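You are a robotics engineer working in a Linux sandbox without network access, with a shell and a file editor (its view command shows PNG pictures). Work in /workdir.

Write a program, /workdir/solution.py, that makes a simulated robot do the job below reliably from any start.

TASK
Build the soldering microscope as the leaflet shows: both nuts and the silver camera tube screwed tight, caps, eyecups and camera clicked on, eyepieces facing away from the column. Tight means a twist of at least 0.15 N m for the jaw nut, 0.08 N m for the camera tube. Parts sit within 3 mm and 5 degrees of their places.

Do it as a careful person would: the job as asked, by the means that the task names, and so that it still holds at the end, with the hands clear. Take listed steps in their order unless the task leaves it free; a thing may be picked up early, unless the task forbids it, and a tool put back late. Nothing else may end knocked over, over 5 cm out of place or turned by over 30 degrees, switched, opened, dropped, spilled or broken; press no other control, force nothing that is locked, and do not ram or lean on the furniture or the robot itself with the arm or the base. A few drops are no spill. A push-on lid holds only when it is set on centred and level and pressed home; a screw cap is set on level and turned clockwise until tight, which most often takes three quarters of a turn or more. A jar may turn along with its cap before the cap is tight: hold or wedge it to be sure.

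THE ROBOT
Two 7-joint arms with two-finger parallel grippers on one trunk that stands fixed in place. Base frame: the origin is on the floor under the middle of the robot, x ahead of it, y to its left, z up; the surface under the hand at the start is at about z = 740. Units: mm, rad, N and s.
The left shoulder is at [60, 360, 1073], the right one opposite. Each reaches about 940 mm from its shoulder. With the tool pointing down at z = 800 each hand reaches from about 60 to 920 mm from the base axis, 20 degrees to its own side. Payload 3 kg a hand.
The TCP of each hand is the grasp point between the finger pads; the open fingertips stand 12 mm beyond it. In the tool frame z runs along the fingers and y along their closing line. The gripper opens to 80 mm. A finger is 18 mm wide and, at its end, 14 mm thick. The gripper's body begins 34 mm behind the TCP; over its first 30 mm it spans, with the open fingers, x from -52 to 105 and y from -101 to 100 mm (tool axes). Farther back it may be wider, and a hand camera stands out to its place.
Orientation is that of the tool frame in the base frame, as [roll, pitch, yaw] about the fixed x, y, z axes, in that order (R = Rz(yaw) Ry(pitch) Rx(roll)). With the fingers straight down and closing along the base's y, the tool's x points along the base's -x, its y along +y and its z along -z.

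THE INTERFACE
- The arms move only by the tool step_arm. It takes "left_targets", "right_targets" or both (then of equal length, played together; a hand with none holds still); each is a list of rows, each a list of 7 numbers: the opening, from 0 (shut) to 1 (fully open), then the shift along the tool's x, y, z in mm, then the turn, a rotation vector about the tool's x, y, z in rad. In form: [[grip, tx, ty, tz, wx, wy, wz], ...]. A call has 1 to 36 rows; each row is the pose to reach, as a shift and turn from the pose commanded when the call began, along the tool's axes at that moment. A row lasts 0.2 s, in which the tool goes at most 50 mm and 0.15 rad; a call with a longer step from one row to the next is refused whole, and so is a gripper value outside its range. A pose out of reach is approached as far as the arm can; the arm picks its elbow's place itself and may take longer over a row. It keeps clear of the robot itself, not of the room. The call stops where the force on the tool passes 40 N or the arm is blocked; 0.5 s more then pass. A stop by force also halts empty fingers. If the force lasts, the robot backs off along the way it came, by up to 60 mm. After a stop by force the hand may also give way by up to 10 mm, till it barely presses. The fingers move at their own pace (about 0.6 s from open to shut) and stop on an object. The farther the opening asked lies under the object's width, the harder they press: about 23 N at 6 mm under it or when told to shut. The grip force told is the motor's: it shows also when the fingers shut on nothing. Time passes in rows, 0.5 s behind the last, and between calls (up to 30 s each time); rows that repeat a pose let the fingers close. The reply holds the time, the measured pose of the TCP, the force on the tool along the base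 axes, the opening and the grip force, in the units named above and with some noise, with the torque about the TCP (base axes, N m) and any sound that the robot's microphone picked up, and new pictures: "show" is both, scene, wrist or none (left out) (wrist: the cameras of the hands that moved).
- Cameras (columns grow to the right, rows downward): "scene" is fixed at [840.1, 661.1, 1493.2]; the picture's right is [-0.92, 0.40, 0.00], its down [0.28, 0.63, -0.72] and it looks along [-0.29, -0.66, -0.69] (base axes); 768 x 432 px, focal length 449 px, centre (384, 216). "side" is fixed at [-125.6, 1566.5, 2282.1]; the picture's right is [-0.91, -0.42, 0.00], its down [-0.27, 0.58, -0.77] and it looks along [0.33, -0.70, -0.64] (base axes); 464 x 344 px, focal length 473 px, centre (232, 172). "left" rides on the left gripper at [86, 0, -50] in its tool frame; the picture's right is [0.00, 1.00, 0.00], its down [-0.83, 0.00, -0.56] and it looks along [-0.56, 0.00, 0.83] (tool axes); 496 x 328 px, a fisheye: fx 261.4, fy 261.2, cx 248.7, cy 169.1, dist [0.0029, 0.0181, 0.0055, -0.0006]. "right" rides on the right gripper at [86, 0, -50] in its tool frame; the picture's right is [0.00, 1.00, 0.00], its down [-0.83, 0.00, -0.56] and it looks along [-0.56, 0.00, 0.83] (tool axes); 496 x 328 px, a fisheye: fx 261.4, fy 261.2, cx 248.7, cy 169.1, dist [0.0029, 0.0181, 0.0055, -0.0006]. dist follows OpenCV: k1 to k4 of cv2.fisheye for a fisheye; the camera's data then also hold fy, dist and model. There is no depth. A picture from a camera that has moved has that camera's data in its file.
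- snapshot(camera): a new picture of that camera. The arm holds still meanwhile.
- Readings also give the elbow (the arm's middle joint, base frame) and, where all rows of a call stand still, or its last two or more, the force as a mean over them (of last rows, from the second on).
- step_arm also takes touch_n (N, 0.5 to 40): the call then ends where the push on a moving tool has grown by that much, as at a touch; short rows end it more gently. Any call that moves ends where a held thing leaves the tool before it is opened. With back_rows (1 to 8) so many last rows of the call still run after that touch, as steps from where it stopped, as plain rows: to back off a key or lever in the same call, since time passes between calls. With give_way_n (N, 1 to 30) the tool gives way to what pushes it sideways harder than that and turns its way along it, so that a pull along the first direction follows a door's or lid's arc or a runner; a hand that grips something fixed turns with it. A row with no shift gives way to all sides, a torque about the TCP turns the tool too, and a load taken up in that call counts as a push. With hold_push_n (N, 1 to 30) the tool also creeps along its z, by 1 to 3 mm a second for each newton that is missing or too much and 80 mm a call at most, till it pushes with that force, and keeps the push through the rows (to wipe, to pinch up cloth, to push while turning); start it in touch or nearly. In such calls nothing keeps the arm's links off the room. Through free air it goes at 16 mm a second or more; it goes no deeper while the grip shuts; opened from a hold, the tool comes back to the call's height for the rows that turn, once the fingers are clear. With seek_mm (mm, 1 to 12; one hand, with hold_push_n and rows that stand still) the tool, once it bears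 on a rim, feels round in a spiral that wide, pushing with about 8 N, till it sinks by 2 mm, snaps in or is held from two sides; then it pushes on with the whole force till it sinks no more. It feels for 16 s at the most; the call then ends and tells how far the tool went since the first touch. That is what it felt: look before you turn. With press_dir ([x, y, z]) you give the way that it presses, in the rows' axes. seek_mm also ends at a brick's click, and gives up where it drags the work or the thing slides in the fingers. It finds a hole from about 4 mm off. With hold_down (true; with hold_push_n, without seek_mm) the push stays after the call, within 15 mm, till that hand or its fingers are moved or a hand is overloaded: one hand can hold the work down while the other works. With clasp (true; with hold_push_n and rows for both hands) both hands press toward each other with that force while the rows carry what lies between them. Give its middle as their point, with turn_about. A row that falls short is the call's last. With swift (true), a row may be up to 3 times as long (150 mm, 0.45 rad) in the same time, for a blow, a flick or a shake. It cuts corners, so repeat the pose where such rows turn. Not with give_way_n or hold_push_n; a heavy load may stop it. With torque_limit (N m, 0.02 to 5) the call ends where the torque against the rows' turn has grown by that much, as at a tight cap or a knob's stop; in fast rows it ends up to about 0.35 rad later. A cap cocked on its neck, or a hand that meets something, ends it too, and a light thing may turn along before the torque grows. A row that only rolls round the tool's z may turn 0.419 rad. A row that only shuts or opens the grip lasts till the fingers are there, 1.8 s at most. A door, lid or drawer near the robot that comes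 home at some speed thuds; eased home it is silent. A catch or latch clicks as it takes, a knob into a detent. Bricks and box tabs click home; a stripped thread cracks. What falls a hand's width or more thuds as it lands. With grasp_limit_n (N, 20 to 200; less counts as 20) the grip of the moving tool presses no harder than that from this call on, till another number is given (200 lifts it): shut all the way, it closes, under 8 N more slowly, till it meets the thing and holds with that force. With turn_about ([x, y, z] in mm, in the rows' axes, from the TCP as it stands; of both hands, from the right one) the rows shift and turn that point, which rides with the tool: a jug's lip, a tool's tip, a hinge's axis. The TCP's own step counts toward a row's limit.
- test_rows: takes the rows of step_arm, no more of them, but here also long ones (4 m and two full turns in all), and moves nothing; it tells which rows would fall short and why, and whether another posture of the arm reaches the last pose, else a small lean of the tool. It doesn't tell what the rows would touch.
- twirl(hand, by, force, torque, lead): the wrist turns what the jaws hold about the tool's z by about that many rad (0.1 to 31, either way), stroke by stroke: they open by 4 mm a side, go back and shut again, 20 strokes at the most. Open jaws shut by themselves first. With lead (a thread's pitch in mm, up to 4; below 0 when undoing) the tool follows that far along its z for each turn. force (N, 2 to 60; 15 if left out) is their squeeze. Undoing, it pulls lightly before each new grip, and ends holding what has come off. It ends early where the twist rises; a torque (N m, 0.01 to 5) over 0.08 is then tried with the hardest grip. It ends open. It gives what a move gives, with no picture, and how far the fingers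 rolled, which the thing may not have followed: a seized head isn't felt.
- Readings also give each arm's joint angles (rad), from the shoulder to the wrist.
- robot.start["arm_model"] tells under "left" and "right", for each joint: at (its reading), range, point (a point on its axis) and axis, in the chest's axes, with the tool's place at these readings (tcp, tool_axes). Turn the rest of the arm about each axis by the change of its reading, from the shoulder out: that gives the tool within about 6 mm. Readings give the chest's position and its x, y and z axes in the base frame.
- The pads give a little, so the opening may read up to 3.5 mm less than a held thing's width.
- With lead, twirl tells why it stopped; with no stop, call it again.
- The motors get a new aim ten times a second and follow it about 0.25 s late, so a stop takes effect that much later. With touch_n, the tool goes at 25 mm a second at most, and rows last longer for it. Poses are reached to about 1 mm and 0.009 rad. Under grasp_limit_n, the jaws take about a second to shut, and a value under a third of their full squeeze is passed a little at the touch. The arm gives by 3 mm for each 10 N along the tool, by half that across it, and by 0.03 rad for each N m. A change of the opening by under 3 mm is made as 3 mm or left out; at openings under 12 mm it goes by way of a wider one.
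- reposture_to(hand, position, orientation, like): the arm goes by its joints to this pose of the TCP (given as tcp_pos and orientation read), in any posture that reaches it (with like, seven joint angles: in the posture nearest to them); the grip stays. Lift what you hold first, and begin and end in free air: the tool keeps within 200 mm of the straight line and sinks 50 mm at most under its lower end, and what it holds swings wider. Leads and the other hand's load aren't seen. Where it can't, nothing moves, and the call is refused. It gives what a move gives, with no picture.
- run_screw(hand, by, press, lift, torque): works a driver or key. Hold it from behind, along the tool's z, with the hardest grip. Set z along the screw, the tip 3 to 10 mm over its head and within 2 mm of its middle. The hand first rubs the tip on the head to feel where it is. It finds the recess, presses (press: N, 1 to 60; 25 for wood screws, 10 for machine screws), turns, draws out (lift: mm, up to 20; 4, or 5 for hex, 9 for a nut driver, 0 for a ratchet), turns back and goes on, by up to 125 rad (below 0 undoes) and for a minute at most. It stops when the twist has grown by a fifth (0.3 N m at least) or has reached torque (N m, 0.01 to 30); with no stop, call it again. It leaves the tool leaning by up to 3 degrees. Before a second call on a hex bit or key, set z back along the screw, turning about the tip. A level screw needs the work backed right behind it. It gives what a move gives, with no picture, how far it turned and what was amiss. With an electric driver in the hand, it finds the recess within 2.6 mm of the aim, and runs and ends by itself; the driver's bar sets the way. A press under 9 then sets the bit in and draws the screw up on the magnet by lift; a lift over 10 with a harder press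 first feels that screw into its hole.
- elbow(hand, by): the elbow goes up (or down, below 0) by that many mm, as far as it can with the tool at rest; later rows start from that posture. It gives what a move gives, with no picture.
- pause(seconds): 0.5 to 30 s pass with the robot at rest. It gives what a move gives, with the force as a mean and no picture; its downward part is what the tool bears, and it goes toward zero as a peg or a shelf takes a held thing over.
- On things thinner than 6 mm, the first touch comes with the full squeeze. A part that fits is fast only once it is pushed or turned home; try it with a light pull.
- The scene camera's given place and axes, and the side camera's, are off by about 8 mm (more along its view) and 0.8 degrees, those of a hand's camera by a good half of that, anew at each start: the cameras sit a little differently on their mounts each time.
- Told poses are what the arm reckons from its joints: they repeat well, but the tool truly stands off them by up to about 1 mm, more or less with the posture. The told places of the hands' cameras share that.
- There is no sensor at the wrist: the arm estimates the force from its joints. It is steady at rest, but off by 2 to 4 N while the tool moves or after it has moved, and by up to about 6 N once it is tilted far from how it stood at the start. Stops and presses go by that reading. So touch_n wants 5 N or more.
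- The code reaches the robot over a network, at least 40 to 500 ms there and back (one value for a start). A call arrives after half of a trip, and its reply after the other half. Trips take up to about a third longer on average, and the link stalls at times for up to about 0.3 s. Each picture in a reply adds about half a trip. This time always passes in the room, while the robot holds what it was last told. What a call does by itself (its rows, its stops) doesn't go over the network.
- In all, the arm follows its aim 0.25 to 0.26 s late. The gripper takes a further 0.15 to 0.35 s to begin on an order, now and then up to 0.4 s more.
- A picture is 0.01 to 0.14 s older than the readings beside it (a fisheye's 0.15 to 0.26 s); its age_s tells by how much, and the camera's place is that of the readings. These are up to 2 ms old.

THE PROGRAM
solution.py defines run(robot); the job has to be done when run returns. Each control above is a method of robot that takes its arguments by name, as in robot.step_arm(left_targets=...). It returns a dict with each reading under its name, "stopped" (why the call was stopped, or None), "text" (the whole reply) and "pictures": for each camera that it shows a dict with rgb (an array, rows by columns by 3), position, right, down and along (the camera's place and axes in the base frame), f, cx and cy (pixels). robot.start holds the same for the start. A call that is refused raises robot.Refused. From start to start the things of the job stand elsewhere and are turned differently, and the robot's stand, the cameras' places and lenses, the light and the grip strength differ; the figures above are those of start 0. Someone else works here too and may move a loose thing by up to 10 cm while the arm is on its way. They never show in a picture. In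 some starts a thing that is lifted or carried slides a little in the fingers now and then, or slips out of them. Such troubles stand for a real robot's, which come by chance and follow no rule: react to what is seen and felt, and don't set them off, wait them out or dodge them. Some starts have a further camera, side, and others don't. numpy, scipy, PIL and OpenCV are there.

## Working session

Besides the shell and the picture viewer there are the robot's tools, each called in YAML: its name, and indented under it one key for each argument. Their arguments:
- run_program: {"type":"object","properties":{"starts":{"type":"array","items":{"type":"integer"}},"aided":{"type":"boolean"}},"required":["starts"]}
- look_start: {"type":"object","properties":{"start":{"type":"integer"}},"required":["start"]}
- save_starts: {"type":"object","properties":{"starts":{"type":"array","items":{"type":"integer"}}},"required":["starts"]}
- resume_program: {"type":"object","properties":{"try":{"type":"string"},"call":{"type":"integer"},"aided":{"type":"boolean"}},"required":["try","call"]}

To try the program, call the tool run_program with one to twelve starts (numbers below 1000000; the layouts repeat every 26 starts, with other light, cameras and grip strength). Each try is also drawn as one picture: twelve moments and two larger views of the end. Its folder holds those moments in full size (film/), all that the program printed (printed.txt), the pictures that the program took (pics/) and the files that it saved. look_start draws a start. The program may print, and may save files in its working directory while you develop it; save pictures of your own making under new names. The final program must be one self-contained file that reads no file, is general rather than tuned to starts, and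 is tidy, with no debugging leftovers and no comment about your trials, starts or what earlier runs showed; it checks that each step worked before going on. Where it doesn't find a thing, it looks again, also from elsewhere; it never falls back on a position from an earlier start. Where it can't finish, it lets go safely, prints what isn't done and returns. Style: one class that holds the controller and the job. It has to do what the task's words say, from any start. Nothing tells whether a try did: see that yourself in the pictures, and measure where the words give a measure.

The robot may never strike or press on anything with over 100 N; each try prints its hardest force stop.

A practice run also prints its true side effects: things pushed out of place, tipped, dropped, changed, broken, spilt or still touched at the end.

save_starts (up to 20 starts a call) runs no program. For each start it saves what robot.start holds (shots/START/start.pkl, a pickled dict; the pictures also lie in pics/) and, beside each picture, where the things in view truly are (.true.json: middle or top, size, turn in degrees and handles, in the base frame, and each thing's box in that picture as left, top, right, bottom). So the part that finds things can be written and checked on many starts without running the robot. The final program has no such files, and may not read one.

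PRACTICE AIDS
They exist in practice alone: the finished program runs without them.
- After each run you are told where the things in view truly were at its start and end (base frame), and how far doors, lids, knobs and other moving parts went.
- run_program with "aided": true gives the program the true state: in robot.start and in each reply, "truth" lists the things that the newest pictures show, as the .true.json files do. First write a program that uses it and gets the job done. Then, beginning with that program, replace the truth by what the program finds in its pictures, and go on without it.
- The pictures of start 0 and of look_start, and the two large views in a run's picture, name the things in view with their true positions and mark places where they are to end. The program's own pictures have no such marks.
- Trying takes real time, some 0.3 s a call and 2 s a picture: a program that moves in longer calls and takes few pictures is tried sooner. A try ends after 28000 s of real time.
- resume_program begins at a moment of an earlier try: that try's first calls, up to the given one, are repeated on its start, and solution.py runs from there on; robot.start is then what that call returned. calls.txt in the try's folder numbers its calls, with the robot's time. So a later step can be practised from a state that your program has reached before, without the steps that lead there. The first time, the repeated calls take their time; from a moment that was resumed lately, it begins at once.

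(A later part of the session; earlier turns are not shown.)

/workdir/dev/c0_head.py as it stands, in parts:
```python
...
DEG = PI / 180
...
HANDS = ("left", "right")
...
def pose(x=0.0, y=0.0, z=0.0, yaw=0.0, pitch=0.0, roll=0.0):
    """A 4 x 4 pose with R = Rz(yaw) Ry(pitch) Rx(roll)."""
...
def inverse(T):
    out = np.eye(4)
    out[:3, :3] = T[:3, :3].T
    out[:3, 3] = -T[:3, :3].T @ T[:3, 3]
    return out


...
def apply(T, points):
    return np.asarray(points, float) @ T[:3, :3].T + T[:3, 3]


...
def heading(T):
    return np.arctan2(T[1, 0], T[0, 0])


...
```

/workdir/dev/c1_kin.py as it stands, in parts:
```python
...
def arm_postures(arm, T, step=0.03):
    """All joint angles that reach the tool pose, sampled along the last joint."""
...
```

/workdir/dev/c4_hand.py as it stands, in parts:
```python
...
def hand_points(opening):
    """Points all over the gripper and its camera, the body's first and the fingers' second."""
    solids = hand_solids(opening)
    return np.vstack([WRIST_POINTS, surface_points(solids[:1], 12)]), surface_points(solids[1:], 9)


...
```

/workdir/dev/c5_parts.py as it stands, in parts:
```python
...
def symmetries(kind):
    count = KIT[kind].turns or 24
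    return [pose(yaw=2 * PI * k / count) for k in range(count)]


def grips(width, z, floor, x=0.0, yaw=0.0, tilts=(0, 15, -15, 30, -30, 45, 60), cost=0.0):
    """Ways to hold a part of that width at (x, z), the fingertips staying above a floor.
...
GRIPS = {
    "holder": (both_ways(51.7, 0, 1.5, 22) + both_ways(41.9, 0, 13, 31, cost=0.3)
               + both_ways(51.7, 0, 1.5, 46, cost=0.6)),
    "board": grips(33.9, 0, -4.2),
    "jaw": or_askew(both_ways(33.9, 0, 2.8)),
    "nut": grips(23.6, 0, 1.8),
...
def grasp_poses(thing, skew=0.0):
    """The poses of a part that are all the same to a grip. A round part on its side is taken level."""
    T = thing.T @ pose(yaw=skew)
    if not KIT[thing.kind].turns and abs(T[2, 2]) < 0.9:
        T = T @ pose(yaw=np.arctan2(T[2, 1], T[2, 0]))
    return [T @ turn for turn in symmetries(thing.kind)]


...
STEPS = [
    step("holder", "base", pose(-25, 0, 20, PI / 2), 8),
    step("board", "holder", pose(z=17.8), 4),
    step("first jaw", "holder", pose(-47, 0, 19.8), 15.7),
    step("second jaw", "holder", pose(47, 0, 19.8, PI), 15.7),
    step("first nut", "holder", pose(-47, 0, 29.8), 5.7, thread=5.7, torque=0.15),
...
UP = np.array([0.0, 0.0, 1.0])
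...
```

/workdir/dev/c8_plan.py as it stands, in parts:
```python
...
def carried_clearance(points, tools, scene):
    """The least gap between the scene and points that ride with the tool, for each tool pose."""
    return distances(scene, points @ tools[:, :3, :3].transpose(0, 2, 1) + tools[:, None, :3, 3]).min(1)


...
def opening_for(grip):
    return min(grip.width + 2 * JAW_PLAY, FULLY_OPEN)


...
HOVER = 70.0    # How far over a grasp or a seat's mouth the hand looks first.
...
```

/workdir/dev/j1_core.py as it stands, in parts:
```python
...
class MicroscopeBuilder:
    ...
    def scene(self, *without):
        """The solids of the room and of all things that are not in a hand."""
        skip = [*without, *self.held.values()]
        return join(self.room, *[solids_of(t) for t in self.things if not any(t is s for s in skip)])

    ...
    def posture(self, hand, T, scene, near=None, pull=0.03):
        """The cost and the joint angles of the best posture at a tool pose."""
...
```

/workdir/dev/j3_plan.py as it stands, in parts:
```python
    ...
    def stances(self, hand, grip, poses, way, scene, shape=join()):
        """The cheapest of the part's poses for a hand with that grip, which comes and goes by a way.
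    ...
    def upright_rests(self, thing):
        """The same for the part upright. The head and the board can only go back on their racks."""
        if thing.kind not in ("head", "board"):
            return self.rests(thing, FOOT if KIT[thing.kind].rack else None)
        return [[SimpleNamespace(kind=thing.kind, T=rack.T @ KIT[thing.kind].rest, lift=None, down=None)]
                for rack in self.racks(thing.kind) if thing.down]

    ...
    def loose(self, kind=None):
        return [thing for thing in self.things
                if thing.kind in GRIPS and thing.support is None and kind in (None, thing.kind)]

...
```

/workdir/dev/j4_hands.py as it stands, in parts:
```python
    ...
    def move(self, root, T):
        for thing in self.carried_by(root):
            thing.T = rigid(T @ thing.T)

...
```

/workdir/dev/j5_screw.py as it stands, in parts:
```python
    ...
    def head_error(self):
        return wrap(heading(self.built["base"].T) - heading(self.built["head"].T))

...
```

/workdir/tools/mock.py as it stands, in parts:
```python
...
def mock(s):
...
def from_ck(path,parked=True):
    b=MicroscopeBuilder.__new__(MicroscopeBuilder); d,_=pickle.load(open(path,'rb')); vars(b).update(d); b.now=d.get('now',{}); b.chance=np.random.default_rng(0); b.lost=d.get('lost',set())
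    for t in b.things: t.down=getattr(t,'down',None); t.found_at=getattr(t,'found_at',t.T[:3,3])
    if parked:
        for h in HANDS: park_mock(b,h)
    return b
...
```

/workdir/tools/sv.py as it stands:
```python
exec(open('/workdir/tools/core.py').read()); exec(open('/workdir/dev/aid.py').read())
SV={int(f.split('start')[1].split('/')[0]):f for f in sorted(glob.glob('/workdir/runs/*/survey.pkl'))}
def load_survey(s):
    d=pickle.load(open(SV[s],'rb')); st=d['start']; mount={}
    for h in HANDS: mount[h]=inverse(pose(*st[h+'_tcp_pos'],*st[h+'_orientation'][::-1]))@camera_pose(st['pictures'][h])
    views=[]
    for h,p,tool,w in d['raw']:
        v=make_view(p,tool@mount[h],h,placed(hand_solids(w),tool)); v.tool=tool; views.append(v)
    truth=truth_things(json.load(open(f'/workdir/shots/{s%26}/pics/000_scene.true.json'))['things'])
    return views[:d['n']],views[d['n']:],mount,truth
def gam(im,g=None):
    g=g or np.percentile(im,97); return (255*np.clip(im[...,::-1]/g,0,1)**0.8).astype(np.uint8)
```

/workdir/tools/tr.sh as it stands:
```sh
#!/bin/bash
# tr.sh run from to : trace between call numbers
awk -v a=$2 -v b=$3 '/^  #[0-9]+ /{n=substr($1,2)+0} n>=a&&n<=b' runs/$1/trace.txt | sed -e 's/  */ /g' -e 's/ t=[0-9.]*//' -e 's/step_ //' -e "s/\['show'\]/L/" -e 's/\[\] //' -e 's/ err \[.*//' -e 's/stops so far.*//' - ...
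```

```bash
cd /workdir; export OMP_NUM_THREADS=1 OPENBLAS_NUM_THREADS=1; tools/tr.sh 040_start126 890 902 200 | grep -v "^ \["; echo; tools/tr.sh 040_start134 848 860 200| grep -v "^ \["; echo; for r in runs/03[89]_* runs/040_*; do echo -n "$(basename $r): $(grep 'head error' $r/trace.txt | awk '{print $4}' | tr '\n' ' '); "; done; echo; cat runs/040_start127/brief.txt | cut -c1-1200; grep -E "pick (cup|eyep)" runs/040_start128/trace.txt | grep "^\*"
```

```text
 #890 r p=[ 510.7 44.7 1047.6] F=[ 1.3 -0.7 0.3] Tz=-0.1 w=45.8 g=0.0 
 #891 r p=[ 485.1 45.3 1082.2] F=[-0.7 -0.4 0.3] Tz=-0.07 w=45.8 g=0.1 
== before second cup call 891 clock 1727.5 cpu 268
* pick cup [627.19 213.75 740.47] left -15 [ 0. 0. 17.] 0.0 0.5 0.2
 #893 repos r p=[ 505.1 -221.3 1208.6] F=[-0.5 -0.4 0.5] Tz=0.04 w=45.8 g=0.0 
 #894 repos r p=[ 329.1 -369.8 1300.6] F=[-1.6 -0.5 -0.5] Tz=-0.06 w=45.8 g=0.0 
 #895 repos l p=[627.2 213.2 827.7] F=[-0.2 0.6 -1.4] Tz=0.14 w=38.9 g=0.1 
 #896 l L p=[627.2 214.4 827.5] F=[ 0.3 0.4 -1.8] Tz=0.11 w=45.8 g=0.1 
 #897 l L p=[626.9 214.1 782.1] F=[ 0.6 0.9 -0.6] Tz=0.11 w=45.8 g=0.0 
 #898 l ['touch_n'] p=[627. 214.7 757.7] F=[ 0.2 -0.1 -1. ] Tz=-0.09 w=45.8 g=0.1 
 #899 l p=[626.8 214.7 758.1] F=[-0.7 0.6 0.1] Tz=0.02 w=23.5 g=6.3 
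* TROUBLE the left hand stopped short: stopped in row 1 (left hand): the force on the tool passed its limit at 40 N (the readings are from after the stop); 
 #900 l p=[626.8 214.7 758. ] F=[ 0.3 0.6 -1.4] Tz=0.02 w=45.6 g=0.1 
 #901 l p=[626.6 214.5 772.3] F=[-0.5 1.1 -0.1] Tz=-0.06 w=45.6 g=0.1 
 #902 l p=[627.4 215.1 826.5] F=[ 0. 0.4 -1.6] Tz=0.11 w=45.6 g=0.1 
* pick cup [626.99 214.39 740.72] left -15 [ 0. 0. 17.] 0.0 0.4 0.1

 #848 r p=[ 601.7 44.5 1073.8] F=[-1.1 1.1 -0.4] Tz=-0.18 w=39.4 g=0.0 
 #849 r L p=[ 601.6 44.8 1073.9] F=[-1.5 0.7 -0.4] Tz=-0.23 w=39.4 g=0.1 
 #850 r L p=[ 615.1 124.4 1084. ] F=[-1.5 -0.7 0.9] Tz=0.05 w=39.4 g=0.1 
 #851 r L p=[ 538.6 68.8 1027.7] F=[-1.2 0.5 -0.1] Tz=-0.06 w=39.4 g=0.1 
 #852 r p=[ 601.8 45.1 1074. ] F=[-0.9 -0.3 0.6] Tz=0.01 w=39.4 g=0.0 
* off eyepiece [-0.31 -0.4 0.37 -0.4 0.06 0. ]
== before first cup call 852 clock 1593.7 cpu 211
* pick cup [ 667.83 -326.29 739.22] right 0 [ 0. 0. 15.] 0.0 0.5 0.0
 #853 repos r p=[ 602.4 45.6 1170. ] F=[-0.2 1.2 -0.1] Tz=-0.04 w=39.4 g=0.0 
 #854 repos r p=[ 667.3 -326.7 824.1] F=[ 0.1 1.1 -1.4] Tz=0.11 w=39.4 g=0.1 
 #855 r L p=[ 667.8 -326.4 824.1] F=[ 0.2 1. -1.8] Tz=0.08 w=45.6 g=0.0 
 #856 r L p=[ 668. -326.2 779.8] F=[ 0.2 -0.4 -0.4] Tz=0.12 w=45.6 g=0.1 
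 #857 r ['touch_n'] p=[ 668.5 -326. 754.9] F=[-0.8 0.5 0.6] Tz=0.27 w=45.6 g=0.0 
 #858 r p=[ 668.7 -325.5 755.7] F=[-1.6 0.6 2.8] Tz=0.1 w=22.8 g=6.3 
* TROUBLE the right hand stopped short: stopped in row 1 (right hand): the force on the tool passed its limit at 40 N (the readings are from after the stop); 
 #859 r p=[ 668.6 -325.5 755.6] F=[-1.1 0.2 0.4] Tz=0.11 w=45.9 g=0.0 
 #860 r p=[ 668.4 -325.7 770. ] F=[ 0.6 0.6 -1. ] Tz=0.09 w=45.9 g=0.0 

038_start117: 8.4 0.2 -17.4 -4.5 1.7 ; 038_start118: ; 038_start119: 37.8 0.2 0.8 ; 039_start120: 23.7 -0.1 -0.5 ; 039_start121: 31.0 0.0 -0.9 ; 039_start123: 54.8 15.3 -0.2 0.6 ; 039_start124: 36.9 0.1 2.5 1.2 ; 039_start125: ; 039_start144: 35.3 -0.2 -5.0 -1.4 ; 040_start126: 30.0 -0.2 -1.7 ; 040_start127: 18.9 0.1 ; 040_start128: 29.0 -0.0 ; 040_start129: 43.8 4.0 -0.1 -1.6 ; 040_start130: 15.4 -0.0 4.1 2.3 -0.7 ; 040_start131: 20.1 0.4 -3.1 -2.0 0.7 ; 040_start132: -0.3 -0.7 ; 040_start133: 44.9 5.2 -0.3 0.3 ; 040_start134: 24.4 1.1 3.1 1.9 ; 040_start135: 41.9 1.5 5.1 4.0 -0.2 ; 040_start136: 24.8 -0.3 -19.5 -5.7 1.4 ; 040_start151: 22.0 0.0 1.0 ; 
#63 TROUBLE the holder is not in the fingers; #65 SEARCH ['holder'] [529. 459.]; #113 ASIDE sleeve [553. 380.]; #114 heard: thud | stopped (left ha; #114 TROUBLE the left arm was stopped: stopped (left hand): the held thing left the tool; the commanded pose is now the measured one; #115 SEARCH ['sleeve'] [531. 160.]; #454 SCREWED first nut 3 -2.9; #581 SCREWED second nut 3 -2.5; #595 ASIDE sleeve [553. 350.]; #606 SEARCH ['sleeve'] [553. 350.]; #901 SCREWED tube 3 -0.5; #1022 heard: thud | stopped (right h; #1022 TROUBLE the right arm was stopped: stopped (right hand): the held thing left the tool; the commanded pose is now the measured one; #1023 SEARCH ['cup'] [458. -77.];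 #1034 SEARCH ['cup'] [ 608. -104.]; #1042 SEARCH ['cup'] [ 457. -178.]; #1086 SEARCH ['cup'] [ 608. -104.]; #1127 SEARCH ['cup'] [ 607. -112.]; #1169 SEARCH ['cup'] [ 602. -112.]; #1211 TROUBLE no hand can get at the cup; #1211 TROUBLE no hand can get at the cup; #1211 TROUBLE no hand can get at the cup; #1211 TROUBLE no hand can get at the cup; #1211 TROUBLE no hand can get at the cup
* pick eyepiece [495.49  89.03 740.5 ] left 60 [ 0.  0. 34.] 0.0 2.0 2.7
* pick eyepiece [ 576.83 -124.48  740.6 ] right 60 [ 0.  0. 34.] 0.0 1.9 3.1
* pick cup [ 602.86 -314.29  740.07] left 52 [ 0.  0. 20.] 0.0 3.6 1.0
```

View /workdir/runs/040_start128/film.png

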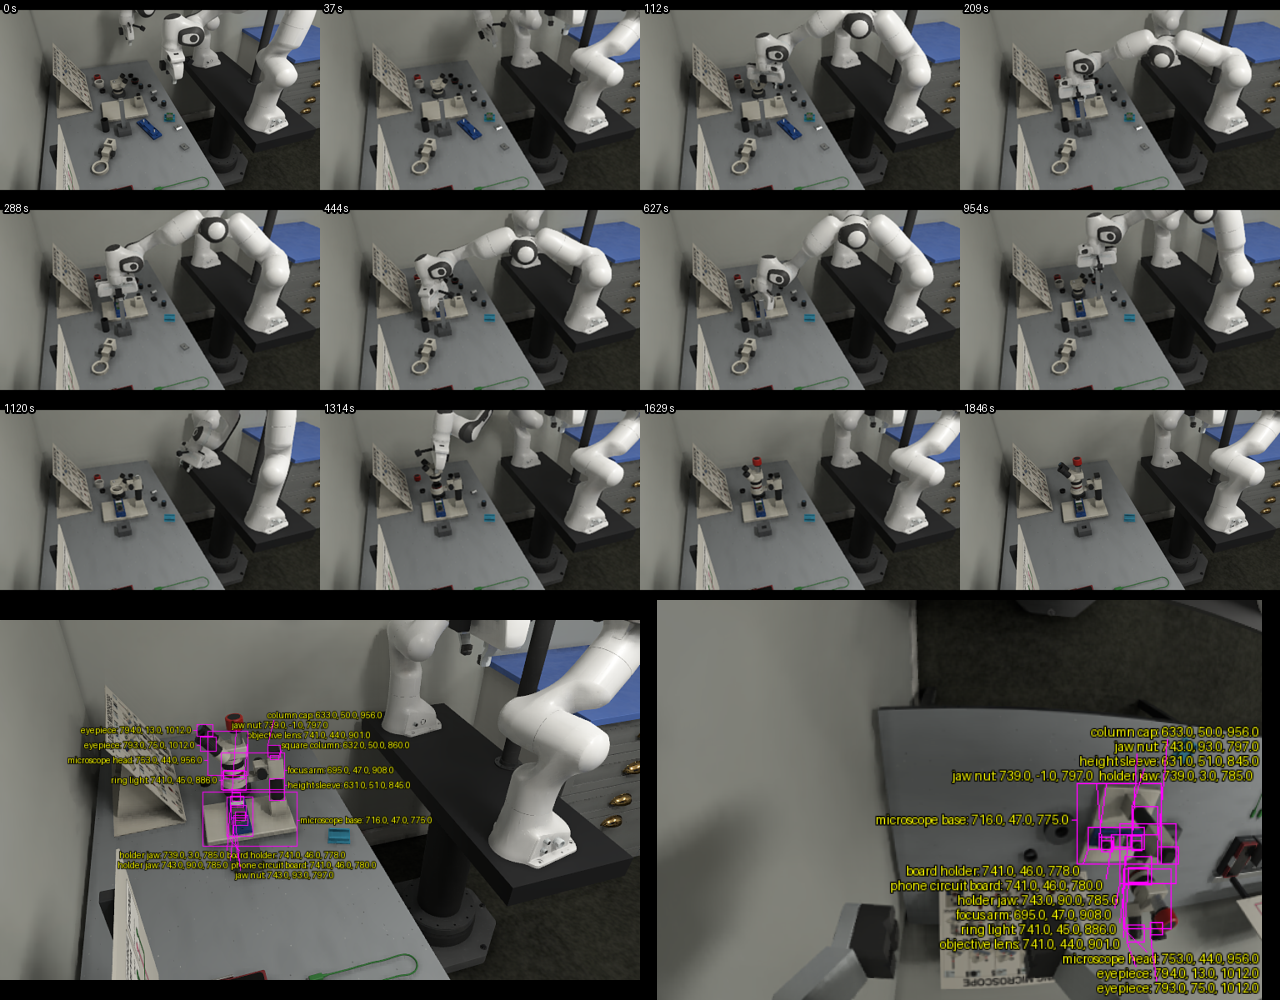

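```bash
cd /workdir; export OMP_NUM_THREADS=1 OPENBLAS_NUM_THREADS=1; ls runs/040_start135 | tr '\n' ' '; head -c 600 runs/040_start135/result.* 2>/dev/null; cat > /tmp/t.py <<'EOF'
exec(open('/workdir/tools/mock.py').read())
b=from_ck('/workdir/runs/040_start128/ck_second_cup.pkl'); st=STEPS[-1]
t=b.loose('cup')[0]; print(t.T[:3,3]); goal=b.built[st.support].T@st.seat; goals=[goal@x for x in symmetries('cup')]; axis=goal[:3,2]; print(goal[:3,3],axis)
sc=b.scene(t)
extra=grips(35.9,20,0,tilts=(45,60,70))+grips(35.9,17,0,tilts=(52,60))
for g in GRIPS['cup']+extra:
    print(round(g.tilt/DEG),g.T[:3,3].round(1),[ (h[0],round(b.stances(h,g,grasp_poses(t),HOVER*UP,sc).cost,1),[round(b.stances(h,g,goals,axis*(6.8+hv),sc).cost,1) for hv in (50,27)]) for h in HANDS])
for rests in b.upright_rests(t):
    for there in rests:
        print(there.T[:3,3],[(round(g.tilt/DEG),h[0],round(b.stances(h,g,grasp_poses(there),HOVER*UP,sc).cost,1)) for g in GRIPS['cup'][-3:] for h in HANDS])
EOF
python /tmp/t.py | sed 's/np.float64//g'
```

```text
brief.txt calls.txt ck_arm.pkl ck_board.pkl ck_camera.pkl ck_cap.pkl ck_column.pkl ck_end.pkl ck_first_cup.pkl ck_first_eyepiece.pkl ck_first_jaw.pkl ck_first_nut.pkl ck_head.pkl ck_holder.pkl ck_lens.pkl ck_rest.pkl ck_ring.pkl ck_second_cup.pkl ck_second_eyepiece.pkl ck_second_jaw.pkl ck_second_nut.pkl ck_sleeve.pkl ck_survey.pkl ck_tube.pkl film film.png pics printed.txt rec.pkl solution.py trace.txt truth.pkl [ 809.33 -179.52  740.13]
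[ 804.22   12.73 1024.94] [ 0.61 -0.02  0.79]
0 [ 0.  0. 15.] [('l', inf, [inf, inf]), ('r', (0.4), [inf, inf])]
15 [ 0.  0. 17.] [('l', inf, [inf, inf]), ('r', (0.5), [inf, inf])]
-15 [ 0.  0. 17.] [('l', inf, [inf, inf]), ('r', (0.4), [inf, inf])]
30 [ 0.  0. 18.] [('l', inf, [inf, inf]), ('r', (1.0), [inf, inf])]
-30 [ 0.  0. 18.] [('l', inf, [inf, inf]), ('r', (2.6), [inf, inf])]
45 [ 0.   0.  18.1] [('l', inf, [inf, inf]), ('r', (1.7), [inf, inf])]
60 [ 0.   0.  17.1] [('l', inf, [inf, inf]), ('r', inf, [(2.2), (1.5)])]
52 [ 0.  0. 20.] [('l', inf, [inf, inf]), ('r', (2.6), [inf, inf])]
45 [ 0.  0. 20.] [('l', inf, [inf, inf]), ('r', (1.4), [inf, inf])]
60 [ 0.  0. 20.] [('l', inf, [inf, inf]), ('r', inf, [(2.2), (1.2)])]
70 [ 0.  0. 20.] [('l', inf, [inf, (2.5)]), ('r', inf, [(1.5), (1.5)])]
52 [ 0.  0. 17.] [('l', inf, [inf, inf]), ('r', (3.8), [inf, inf])]
60 [ 0.  0. 17.] [('l', inf, [inf, inf]), ('r', inf, [(2.2), (1.5)])]
[ 565.5 -175.   740. ] [(45, 'l', (1.5)), (45, 'r', (1.4)), (60, 'l', inf), (60, 'r', inf), (52, 'l', (2.6)), (52, 'r', (2.5))]
[ 565.5 -250.   740. ] [(45, 'l', (1.6)), (45, 'r', (1.4)), (60, 'l', inf), (60, 'r', inf), (52, 'l', (2.7)), (52, 'r', (2.5))]
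[ 565.5 -325.   740. ] [(45, 'l', (1.8)), (45, 'r', (1.4)), (60, 'l', inf), (60, 'r', inf), (52, 'l', (3.0)), (52, 'r', (2.5))]
[ 550.5 -100.   740. ] [(45, 'l', (1.4)), (45, 'r', (1.4)), (60, 'l', inf), (60, 'r', inf), (52, 'l', (2.6)), (52, 'r', (2.5))]
[ 565.5 -400.   740. ] [(45, 'l', inf), (45, 'r', (1.4)), (60, 'l', inf), (60, 'r', inf), (52, 'l', inf), (52, 'r', (2.5))]
```

```bash
cd /workdir; export OMP_NUM_THREADS=1 OPENBLAS_NUM_THREADS=1; cat > /tmp/t.py <<'EOF'
exec(open('/workdir/tools/mock.py').read())
b=from_ck('/workdir/runs/040_start128/ck_second_cup.pkl'); st=STEPS[-1]
t=b.loose('cup')[0]; goal=b.built[st.support].T@st.seat; goals=[goal@x for x in symmetries('cup')]; axis=goal[:3,2]
sc=b.scene(t); print('head err',b.head_error()/DEG)
for g in (GRIPS['cup'][-1],GRIPS['cup'][-3]):
  body,fingers=hand_points(opening_for(g))
  for k,T in enumerate(goals):
    tool=T@g.T; r=[len(arm_postures(b.arms[h],tool,0.1)) for h in HANDS]
    if max(r): print(round(g.tilt/DEG),k,tool[:3,2].round(2),r,carried_clearance(body,tool[None],sc).round(1),carried_clearance(fingers,tool[None],sc).round(1),[round(float(b.posture(h,tool,sc)[0]),1) for h in HANDS])
head=b.built['head']
for a in (-45,-30,-15,-5,5,15,30,45):
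    M=head.T@pose(yaw=a*DEG)@inverse(head.T); b.move(head,M); goal=b.built[st.support].T@st.seat; goals=[goal@x for x in symmetries('cup')]; sc=b.scene(t)
    print(a,[(round(g.tilt/DEG),h[0],round(float(c),1)) for g in GRIPS['cup'][3:] for h in HANDS if (c:=b.stances(h,g,goals,goal[:3,2]*33.8,sc).cost)<9]); b.move(head,inverse(M))
EOF
python /tmp/t.py | sed 's/np.float64//g'; ls -d runs/*_start24 runs/*_start50 runs/*_start76 runs/*_start102 2>/dev/null
```

```text
head err 1.463670786018614
52 0 [ 0.25 -0.03 -0.97] [12, 0] [13.2] [-0.] [1.4, inf]
52 1 [ 0.24  0.17 -0.95] [0, 11] [20.8] [3.6] [inf, 1.4]
52 2 [ 0.19  0.37 -0.91] [0, 14] [31.2] [3.3] [inf, 0.9]
52 3 [ 0.1   0.54 -0.84] [0, 11] [32.5] [8.7] [inf, 1.6]
52 4 [-0.02  0.67 -0.74] [0, 3] [33.2] [10.2] [inf, 4.4]
52 21 [ 0.03 -0.57 -0.82] [8, 0] [7.1] [7.4] [2.5, inf]
52 22 [ 0.14 -0.42 -0.9 ] [13, 0] [7.1] [3.1] [0.9, inf]
52 23 [ 0.22 -0.23 -0.95] [12, 0] [8.1] [-0.7] [0.7, inf]
-45 [(30, 'r', 0.4), (-30, 'r', 0.3), (45, 'r', 0.7), (60, 'l', 1.1), (60, 'r', 1.0), (52, 'l', 1.3), (52, 'r', 0.8)]
-30 [(45, 'r', 0.7), (60, 'l', 1.6), (60, 'r', 1.1), (52, 'r', 0.9)]
-15 [(45, 'r', 1.3), (60, 'l', 2.3), (60, 'r', 1.2), (52, 'r', 1.0)]
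-5 [(60, 'r', 1.4), (52, 'r', 2.0)]
5 [(60, 'r', 1.8), (52, 'l', 3.9)]
15 [(52, 'l', 2.8)]
30 [(45, 'l', 1.8), (52, 'l', 2.4)]
45 [(30, 'l', 1.7), (-30, 'l', 1.3), (45, 'l', 1.7), (52, 'l', 2.4)]
runs/008_start24
runs/031_start24
```

```bash
cd /workdir; export OMP_NUM_THREADS=1 OPENBLAS_NUM_THREADS=1; cat > /tmp/t.py <<'EOF'
exec(open('/workdir/tools/mock.py').read())
TRU={'040_start135':(-89,-86,(550,-35),(523,-36),(511,-37),(468,-9),(472,-71)),'040_start134':(-89,-92,(727,11),(702,13),(689,14),(649,46),(648,-16)),'040_start129':(-84,-82,(560,-3),(535,-4),(524,-5),(479,20),(487,-41)),
'039_start124':(-96,-98,(548,5),(523,8),(511,9),(467,-16),(475,45)),'038_start117':(-84,-86,(641,-34),(614,-34),(601,-35),(558,-7),(563,-69)),'040_start136':(-88,-89,(648,-57),(620,-55),(608,-55),(566,-24),(568,-87)),'040_start130':(-87,-86,(581,-30),(556,-31),(543,-32),(500,-4),(504,-66))}
for r,t in TRU.items():
    b=from_ck(f'/workdir/runs/{r}/ck_end.pkl',False); B=b.built
    print(r,'true base/head',t[0]+90,t[1]+90,'model',*[f"{k} {heading(B[k].T)/DEG:.1f}" for k in('base','column','arm','head')])
    print('    true',t[2:],'\n    model',[tuple(x[:2].round(1).tolist()) for x in(B['base'].T[:3,3],B['lens'].T[:3,3],B['head'].T[:3,3],apply(B['first eyepiece'].T,[0,0,23.4]),apply(B['second eyepiece'].T,[0,0,23.4]))],'tilt',(B['head'].T[:2,2]/DEG).round(1))
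EOF
python /tmp/t.py; tools/tr.sh 040_start135 925 969 150 | grep -E "^ \[|head err" | awk '$5>0.3 || /head err/' | tail -22
```

```text
040_start135 true base/head 1 4 model base 1.5 column 1.3 arm 1.2 head 1.8
    true ((550, -35), (523, -36), (511, -37), (468, -9), (472, -71)) 
    model [(550.1, -36.4), (523.8, -36.1), (524.0, -36.3), (469.3, -68.5), (468.1, -9.7)] tilt [-2.6  0. ]
040_start134 true base/head 1 -2 model base 0.4 column 0.1 arm 0.2 head -1.6
    true ((727, 11), (702, 13), (689, 14), (649, 46), (648, -16)) 
    model [(729.2, 11.1), (701.9, 9.9), (702.4, 14.0), (648.1, -15.3), (650.0, 46.2)] tilt [-1.5  0. ]
040_start129 true base/head 6 8 model base 6.1 column 6.1 arm 6.0 head 7.7
    true ((560, -3), (535, -4), (524, -5), (479, 20), (487, -41)) 
    model [(559.0, -4.7), (533.1, -6.2), (535.4, -3.9), (487.0, -41.1), (478.7, 19.7)] tilt [-1.3 -0.1]
039_start124 true base/head -6 -8 model base -6.5 column -6.4 arm -6.5 head -7.6
    true ((548, 5), (523, 8), (511, 9), (467, -16), (475, 45)) 
    model [(548.4, 4.5), (521.7, 6.4), (524.2, 7.9), (467.4, -15.5), (475.7, 45.7)] tilt [-1.5  0.3]
038_start117 true base/head 6 4 model base 5.8 column 5.5 arm 5.6 head 4.2
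    true ((641, -34), (614, -34), (601, -35), (558, -7), (563, -69)) 
    model [(639.9, -34.8), (614.8, -36.3), (613.5, -35.8), (562.2, -69.6), (557.7, -7.9)] tilt [-1.7  0.4]
040_start136 true base/head 2 1 model base 2.6 column 2.3 arm 1.8 head 1.2
    true ((648, -57), (620, -55), (608, -55), (566, -24), (568, -87)) 
    model [(648.0, -56.9), (623.7, -56.8), (620.6, -54.5), (567.7, -85.7), (566.3, -24.2)] tilt [-1.6  0.4]
040_start130 true base/head 3 4 model base 2.9 column 2.7 arm 2.9 head 3.6
    true ((581, -30), (556, -31), (543, -32), (500, -4), (504, -66)) 
    model [(580.0, -29.0), (554.0, -30.0), (556.1, -32.3), (504.0, -66.5), (500.2, -4.4)] tilt [-1.9 -0.1]
 [403] locate_head head+eyepiece+cup+eyepiece+cup+tube+camera sup 0.35 seen 2078 move [ 0.43 -2.96 0.15 0.87 0.53 -3.05]
* head error 5.1
 [408] locate_work head+eyepiece+cup sup 0.47 seen 819 move [-0.52 1.09 0.45 -0.86 -0.62 -0.96]
 [409] locate_work head+eyepiece+cup sup 0.47 seen 833 move [-0.67 0.72 0.51 -0.71 -0.68 7.5 ]
 [424] locate_head head+eyepiece+cup+eyepiece+cup+tube+camera sup 0.32 seen 1888 move [-1.48 -1.68 0.61 0.95 -0.67 -4.02]
* head error 4.0
 [429] locate_work head+eyepiece+cup sup 0.46 seen 819 move [-0.23 0.44 -0.48 -0.21 0.38 0.35]
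 [430] locate_work head+eyepiece+cup sup 0.44 seen 827 move [-0.66 -0.53 -0.45 -0.11 0.35 8.37]
 [431] locate_work head+eyepiece+cup sup 0.46 seen 820 move [-0.1 0.72 -0.49 -0.37 0.4 -8.24]
 [444] locate_head head+eyepiece+cup+eyepiece+cup+tube+camera sup 0.33 seen 1902 move [-0.78 -0.63 0.51 0.34 -0.38 5.23]
 [445] locate_head head+eyepiece+cup+eyepiece+cup+tube+camera sup 0.33 seen 1908 move [-0.7 -0.54 0.49 0.43 -0.45 -3.78]
* head error -0.2
```

```bash
cd /workdir; grep -n "== before" runs/040_start135/trace.txt | tail -7; tools/tr.sh 040_start135 800 935 150 | grep -E "^ \[|^\*|==" | grep -v gauge | awk '!/^ \[/ || $5>0.25' | cut -c1-130; echo; tools/tr.sh 040_start136 865 1000 150 | grep -E "^ \[|^\*|==" | awk '!/^ \[/ || $5>0.25' | grep -E "^\*|line_up|==" | cut -c1-130
```

```text
1218:== before camera call 787 clock 1779.5 cpu 242
1269:== before first eyepiece call 817 clock 1842.6 cpu 246
1324:== before second eyepiece call 844 clock 1895.3 cpu 252
1380:== before first cup call 872 clock 1955.5 cpu 262
1434:== before second cup call 902 clock 2038.9 cpu 278
1585:== before rest call 968 clock 2216.4 cpu 348
1587:== before end call 969 clock 2230.8 cpu 348
 [293] locate_work head+tube sup 0.36 seen 739 move [-0.29 0. -0.42 0.12 -0.12 -0.09]
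 [294] locate_work head+tube sup 0.36 seen 739 move [-0.3 -0.02 -0.41 0.09 -0.12 8.85]
 [295] locate_work head+tube sup 0.35 seen 744 move [-0.32 -0.07 -0.39 0.04 -0.09 -9.04]
 [298] line_up tube sup 0.39 seen 251 move [-0.03 0.02 -0.04 0.01 0.01 0. ]
* inserted True [ 1.16 0.34 0.52 -0.13 -0.64 -0.13] ['heard: snap']
== before first eyepiece call 817 clock 1842.6 cpu 246
* pick eyepiece [ 650.34 -300.84 739.83] right 0 [ 0. 0. 34.] 0.0 0.0 0.1
 [302] pick eyepiece sup 0.69 seen 115 move [-0.19 0.22 -0.2 0. 0. -0. ]
 [303] pick eyepiece sup 0.67 seen 161 move [ 0.06 -0.03 0.01 -0. 0. -0. ]
 [304] pick eyepiece sup 0.68 seen 276 move [-0.02 0.02 -0.03 -0. 0. -0. ]
 [311] locate_work head sup 0.34 seen 807 move [ 0.52 -0.36 0.1 -0.34 0.04 -0.08]
 [312] locate_work head sup 0.33 seen 805 move [ 0.52 -0.39 0.11 -0.33 0.06 8.83]
 [313] locate_work head sup 0.29 seen 800 move [ 0.56 -0.33 0.13 -0.15 0.11 -8.64]
 [316] line_up head sup 0.34 seen 806 move [-0.01 -0.02 0. 0. 0.02 0.01]
* inserted True [ 0.15 -0.6 0.47 0.06 0.13 -0.33] []
 [320] locate_work head sup 0.32 seen 659 move [ 0.28 -0.09 -0.1 0.25 0.05 0.55]
 [321] locate_work head sup 0.32 seen 661 move [ 0.25 -0.2 -0.04 0.28 -0.01 9.42]
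 [322] locate_work head sup 0.28 seen 661 move [ 0.42 -0.14 0.07 0.21 0.23 -7.77]
 [325] check_seat eyepiece sup 0.70 seen 251 move [-0.42 0.25 0.31 -0.09 -0.06 -0. ]
* off eyepiece [-0.42 0.25 0.31 -0.09 -0.06 -0. ]
== before second eyepiece call 844 clock 1895.3 cpu 252
* pick eyepiece [736.61 23.5 739.2 ] left 30 [ 0. 0. 34.] 0.0 0.5 0.3
 [326] pick eyepiece sup 0.69 seen 81 move [-0.26 0.12 0.18 0. 0. 0. ]
 [327] pick eyepiece sup 0.65 seen 139 move [ 0. -0.01 -0.08 -0. -0. 0. ]
 [328] pick eyepiece sup 0.67 seen 220 move [-0.01 0. 0.03 -0. -0. 0. ]
 [335] locate_work head sup 0.39 seen 534 move [-0.52 0.21 0.2 -0.14 0.04 -0. ]
 [336] locate_work head sup 0.40 seen 535 move [-0.49 0.13 0.16 -0.14 0.05 8.88]
 [337] locate_work head sup 0.39 seen 538 move [-0.52 0.27 0.2 -0.12 0.04 -8.88]
 [340] line_up head sup 0.40 seen 530 move [-0.01 0.02 0.03 -0.01 -0. 0.01]
* inserted True [-0.51 -0.55 1.21 0.05 -0.02 -0.08] []
 [344] locate_work head sup 0.37 seen 385 move [-0.21 0.3 -0.16 -0.78 -0.43 -1.57]
 [345] locate_work head sup 0.37 seen 388 move [-0.21 0.18 -0.21 -0.76 -0.43 7.09]
 [346] locate_work head sup 0.37 seen 382 move [ 0.36 -0.43 -0.78 -0.18 -0.02 -6.12]
 [348] locate_work head sup 0.26 seen 381 move [ 0.06 -0.59 -0.52 0. -0.27 -6.85]
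 [349] check_seat eyepiece sup 0.61 seen 209 move [ 0.18 -2.53 0.52 0.9 0.32 0. ]
* off eyepiece [ 0.18 -2.53 0.52 0.9 0.32 0. ]
== before first cup call 872 clock 1955.5 cpu 262
* pick cup [ 550.1 -435.58 739.52] right 0 [ 0. 0. 15.] 0.0 0.5 0.1
 [350] pick cup sup 0.68 seen 160 move [ 0.02 0.15 0.43 0. -0. 0. ]
 [351] pick cup sup 0.59 seen 229 move [-0.38 0.13 0.23 -0. -0. -0. ]
 [352] pick cup sup 0.63 seen 387 move [ 0.11 -0.04 0.03 0. -0. -0. ]
 [359] locate_work head+eyepiece sup 0.35 seen 729 move [ 0.6 -1.14 0.05 0.98 0.43 1.26]
 [364] line_up eyepiece sup 0.61 seen 222 move [-0.04 -0.02 0.01 0.03 -0.01 -0. ]
* inserted True [ 0.33 0.4 0.48 -0.32 0.52 0.25] ['heard: snap']
== before second cup call 902 clock 2038.9 cpu 278
* pick cup [ 579.33 -198.97 739.55] right 0 [ 0. 0. 15.] 0.0 0.6 0.1
 [371] pick cup sup 0.63 seen 168 move [-0.01 -0.45 0.72 0. 0. 0. ]
 [372] pick cup sup 0.57 seen 226 move [-0.29 -0.08 -0.16 0. 0. 0. ]
 [373] pick cup sup 0.59 seen 395 move [ 0.13 0.04 0.1 0. 0. -0. ]
 [380] locate_work head+eyepiece sup 0.42 seen 482 move [ 0.32 1.01 0.39 -1.05 -0.57 -0.6 ]
 [381] locate_work head+eyepiece sup 0.40 seen 469 move [-0.29 -0.06 0.2 -0.55 -0.7 6.75]
 [382] locate_work head+eyepiece sup 0.28 seen 504 move [ 0.46 1.24 0.59 -1.06 -0.44 -8.53]
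 [385] line_up eyepiece sup 0.71 seen 248 move [-0.01 -0.03 0.06 0.01 -0.03 -0. ]
* inserted True [ 2.07 -0.16 -0.95 -0.12 -0.35 -1.22] ['heard: snap']

* slid eyepiece [ 3.8 -3.3 -4.1]
 [328] line_up head sup 0.41 seen 831 move [ 0.01 -0.01 0.03 -0. 0.03 0.01]
* inserted True [ 0.1 0.08 4.69 0.26 -0.02 -0.04] []
* off eyepiece [-0.5 -0.05 0.08 -0.01 0.02 0. ]
== before second eyepiece call 886 clock 2075.4 cpu 281
* pick eyepiece [558. 200. 740.] right 0 [ 0. 0. 34.] 0.0 0.2 0.1
* slid eyepiece [ 3.4 -3. -3.8]
 [352] line_up head sup 0.36 seen 557 move [ 0.02 -0. -0.01 0.05 0.03 0.12]
* inserted True [ 0.39 0.14 3.45 -0.05 -0.3 0.2 ] []
* off eyepiece [-0.42 -0.43 0.25 -0.02 -0.21 -0. ]
== before first cup call 913 clock 2132.7 cpu 287
* pick cup [ 594.13 -318.32 740.24] right 0 [ 0. 0. 15.] 0.0 0.2 0.1
 [376] line_up eyepiece sup 0.63 seen 264 move [ 0.04 -0.03 -0.06 0.03 0.04 -0. ]
* inserted False [ 1.51 1.35 5.56 0.89 0.07 -0.9 ] []
* slid cup [-0. 0. 0.3]
 [394] line_up eyepiece sup 0.69 seen 263 move [ 0.01 -0.03 -0.04 0.03 -0.02 0. ]
* inserted False [ 0.17 -0.84 5.13 0.28 1.27 -0.71] []
 [412] line_up eyepiece sup 0.70 seen 258 move [ 0.03 0.03 0. -0.01 -0.03 0. ]
* inserted False [ 0.44 -0.32 5.31 -0.14 1.47 -0.33] []
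 [430] line_up eyepiece sup 0.70 seen 260 move [ 0.03 0.04 -0.04 0.07 -0.02 0. ]
* inserted True [-1.84 -1.84 0.24 -0.31 0.1 -0.05] ['heard: snap']
== before second cup call 987 clock 2338.8 cpu 316
* pick cup [ 841.17 -264.82 740.13] right -15 [ 0. 0. 17.] 0.0 0.4 0.1
```

```bash
cd /workdir; wc -l dev/*.py; cat dev/j6_job.py
```

```text
    14 dev/aid.py
   100 dev/c0_head.py
    81 dev/c1_kin.py
   171 dev/c2_solid.py
   130 dev/c3_view.py
    59 dev/c4_hand.py
   286 dev/c5_parts.py
   167 dev/c6_fit.py
   116 dev/c7_search.py
    91 dev/c8_plan.py
    52 dev/dims.py
    15 dev/e1.py
    41 dev/e2.py
    58 dev/e3.py
    39 dev/e4.py
    22 dev/e5.py
   240 dev/j1_core.py
   187 dev/j2_see.py
   187 dev/j3_plan.py
   326 dev/j4_hands.py
   150 dev/j5_screw.py
    93 dev/j6_job.py
    41 dev/lib0.py
    84 dev/log.py
    15 dev/r1.py
    28 dev/r2.py
    19 dev/r3.py
    27 dev/r4.py
  2839 total

    # ------------------------------------------------------------ the job

    def recover(self):
        """Brings the hands into free air, and puts back what they hold."""
        for hand in HANDS:
            thing, stance = self.held[hand], self.stance[hand]
            if thing and not self.holds(hand):
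                self.held[hand] = None
                self.forget(thing, self.tool(hand)[:3, 3])
            if stance:
                if not self.held[hand] and self.opening[hand] < opening_for(stance.grip):
                    self.glide(hand, opening=opening_for(stance.grip))
                self.back_off(hand)
        for thing in filter(None, list(self.held.values())):
            self.set_down(thing.origin)

    def persist(self, action, *arguments):
        """Tries an action again and again, each time from a safe state."""
        for tries_left in range(5, -1, -1):
            try:
                self.recover()
                return action(*arguments)
            except RuntimeError as trouble:
                self.note("TROUBLE", trouble)
                if not tries_left:
                    raise

    def prepare(self, step):
        """A plan for a step. Till there is one, the part or its neighbours are set aside."""
        for _ in range(6):
            self.account_for_parts()
            goal = self.built[step.support].T @ step.seat
            goals, axis = [goal @ turn for turn in symmetries(step.kind)], goal[:3, 2]
            things = self.loose(step.kind)
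            things = ([thing for thing in things if thing.lift is not None]
                      or [thing for thing in things if thing.down] or things)
            plan = things[0].down not in (None, FOOT) and self.plan_aside(things[0])
            if plan:
                self.carry(plan)
                continue
            for hover in (50, 27):
                plan = self.plan(things, goals, axis * (step.lead + hover))
                if plan:
                    return plan
            self.set_aside(things[0], goals, axis * (step.lead + hover))
        raise RuntimeError(f"no hand can bring the {step.name} to its place")

    def do(self, step):
        if step.name not in self.built:
            if step.kind in ("holder", "column", "arm", "head"):
                self.make_room()
            plan = self.prepare(step)
            self.pick(plan)
            self.put(plan, step)
        thing = self.built[step.name]
        if step.thread and not thing.fast:
            self.screw(step)
        if step is STEPS[-1]:
            self.locate_head(next(hand for hand in HANDS if self.stance[hand]))
        if step.kind == "tube" or step is STEPS[-1]:
            self.straighten_head()

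    def rest(self):
        for hand in HANDS:
            self.park(hand)

    def let_go(self, hand):
        """Sets what a hand holds down on whatever is under it."""
        self.glide(hand, shifted(self.aim[hand], UP * (TABLE_Z - self.aim[hand][2, 3])), step=5, touch_n=8)
        self.glide(hand, opening=FULLY_OPEN)
        self.glide(hand, shifted(self.aim[hand], HOVER * UP))

    def build(self):
        done = 0
        try:
            self.persist(self.survey)
            for step in STEPS:
                self.persist(self.do, step)
                done += 1
        except (RuntimeError, LookupError) as trouble:
            print(f"Stopped, as {trouble}. Not done: {', '.join(step.name for step in STEPS[done:])}.")
        try:
            self.persist(self.rest)
        except RuntimeError as trouble:
            print(f"The arms are not parked, as {trouble}.")
            for hand in filter(self.held.get, HANDS):
                with suppress(RuntimeError):
                    self.let_go(hand)


def run(robot):
    MicroscopeBuilder(robot).build()
```

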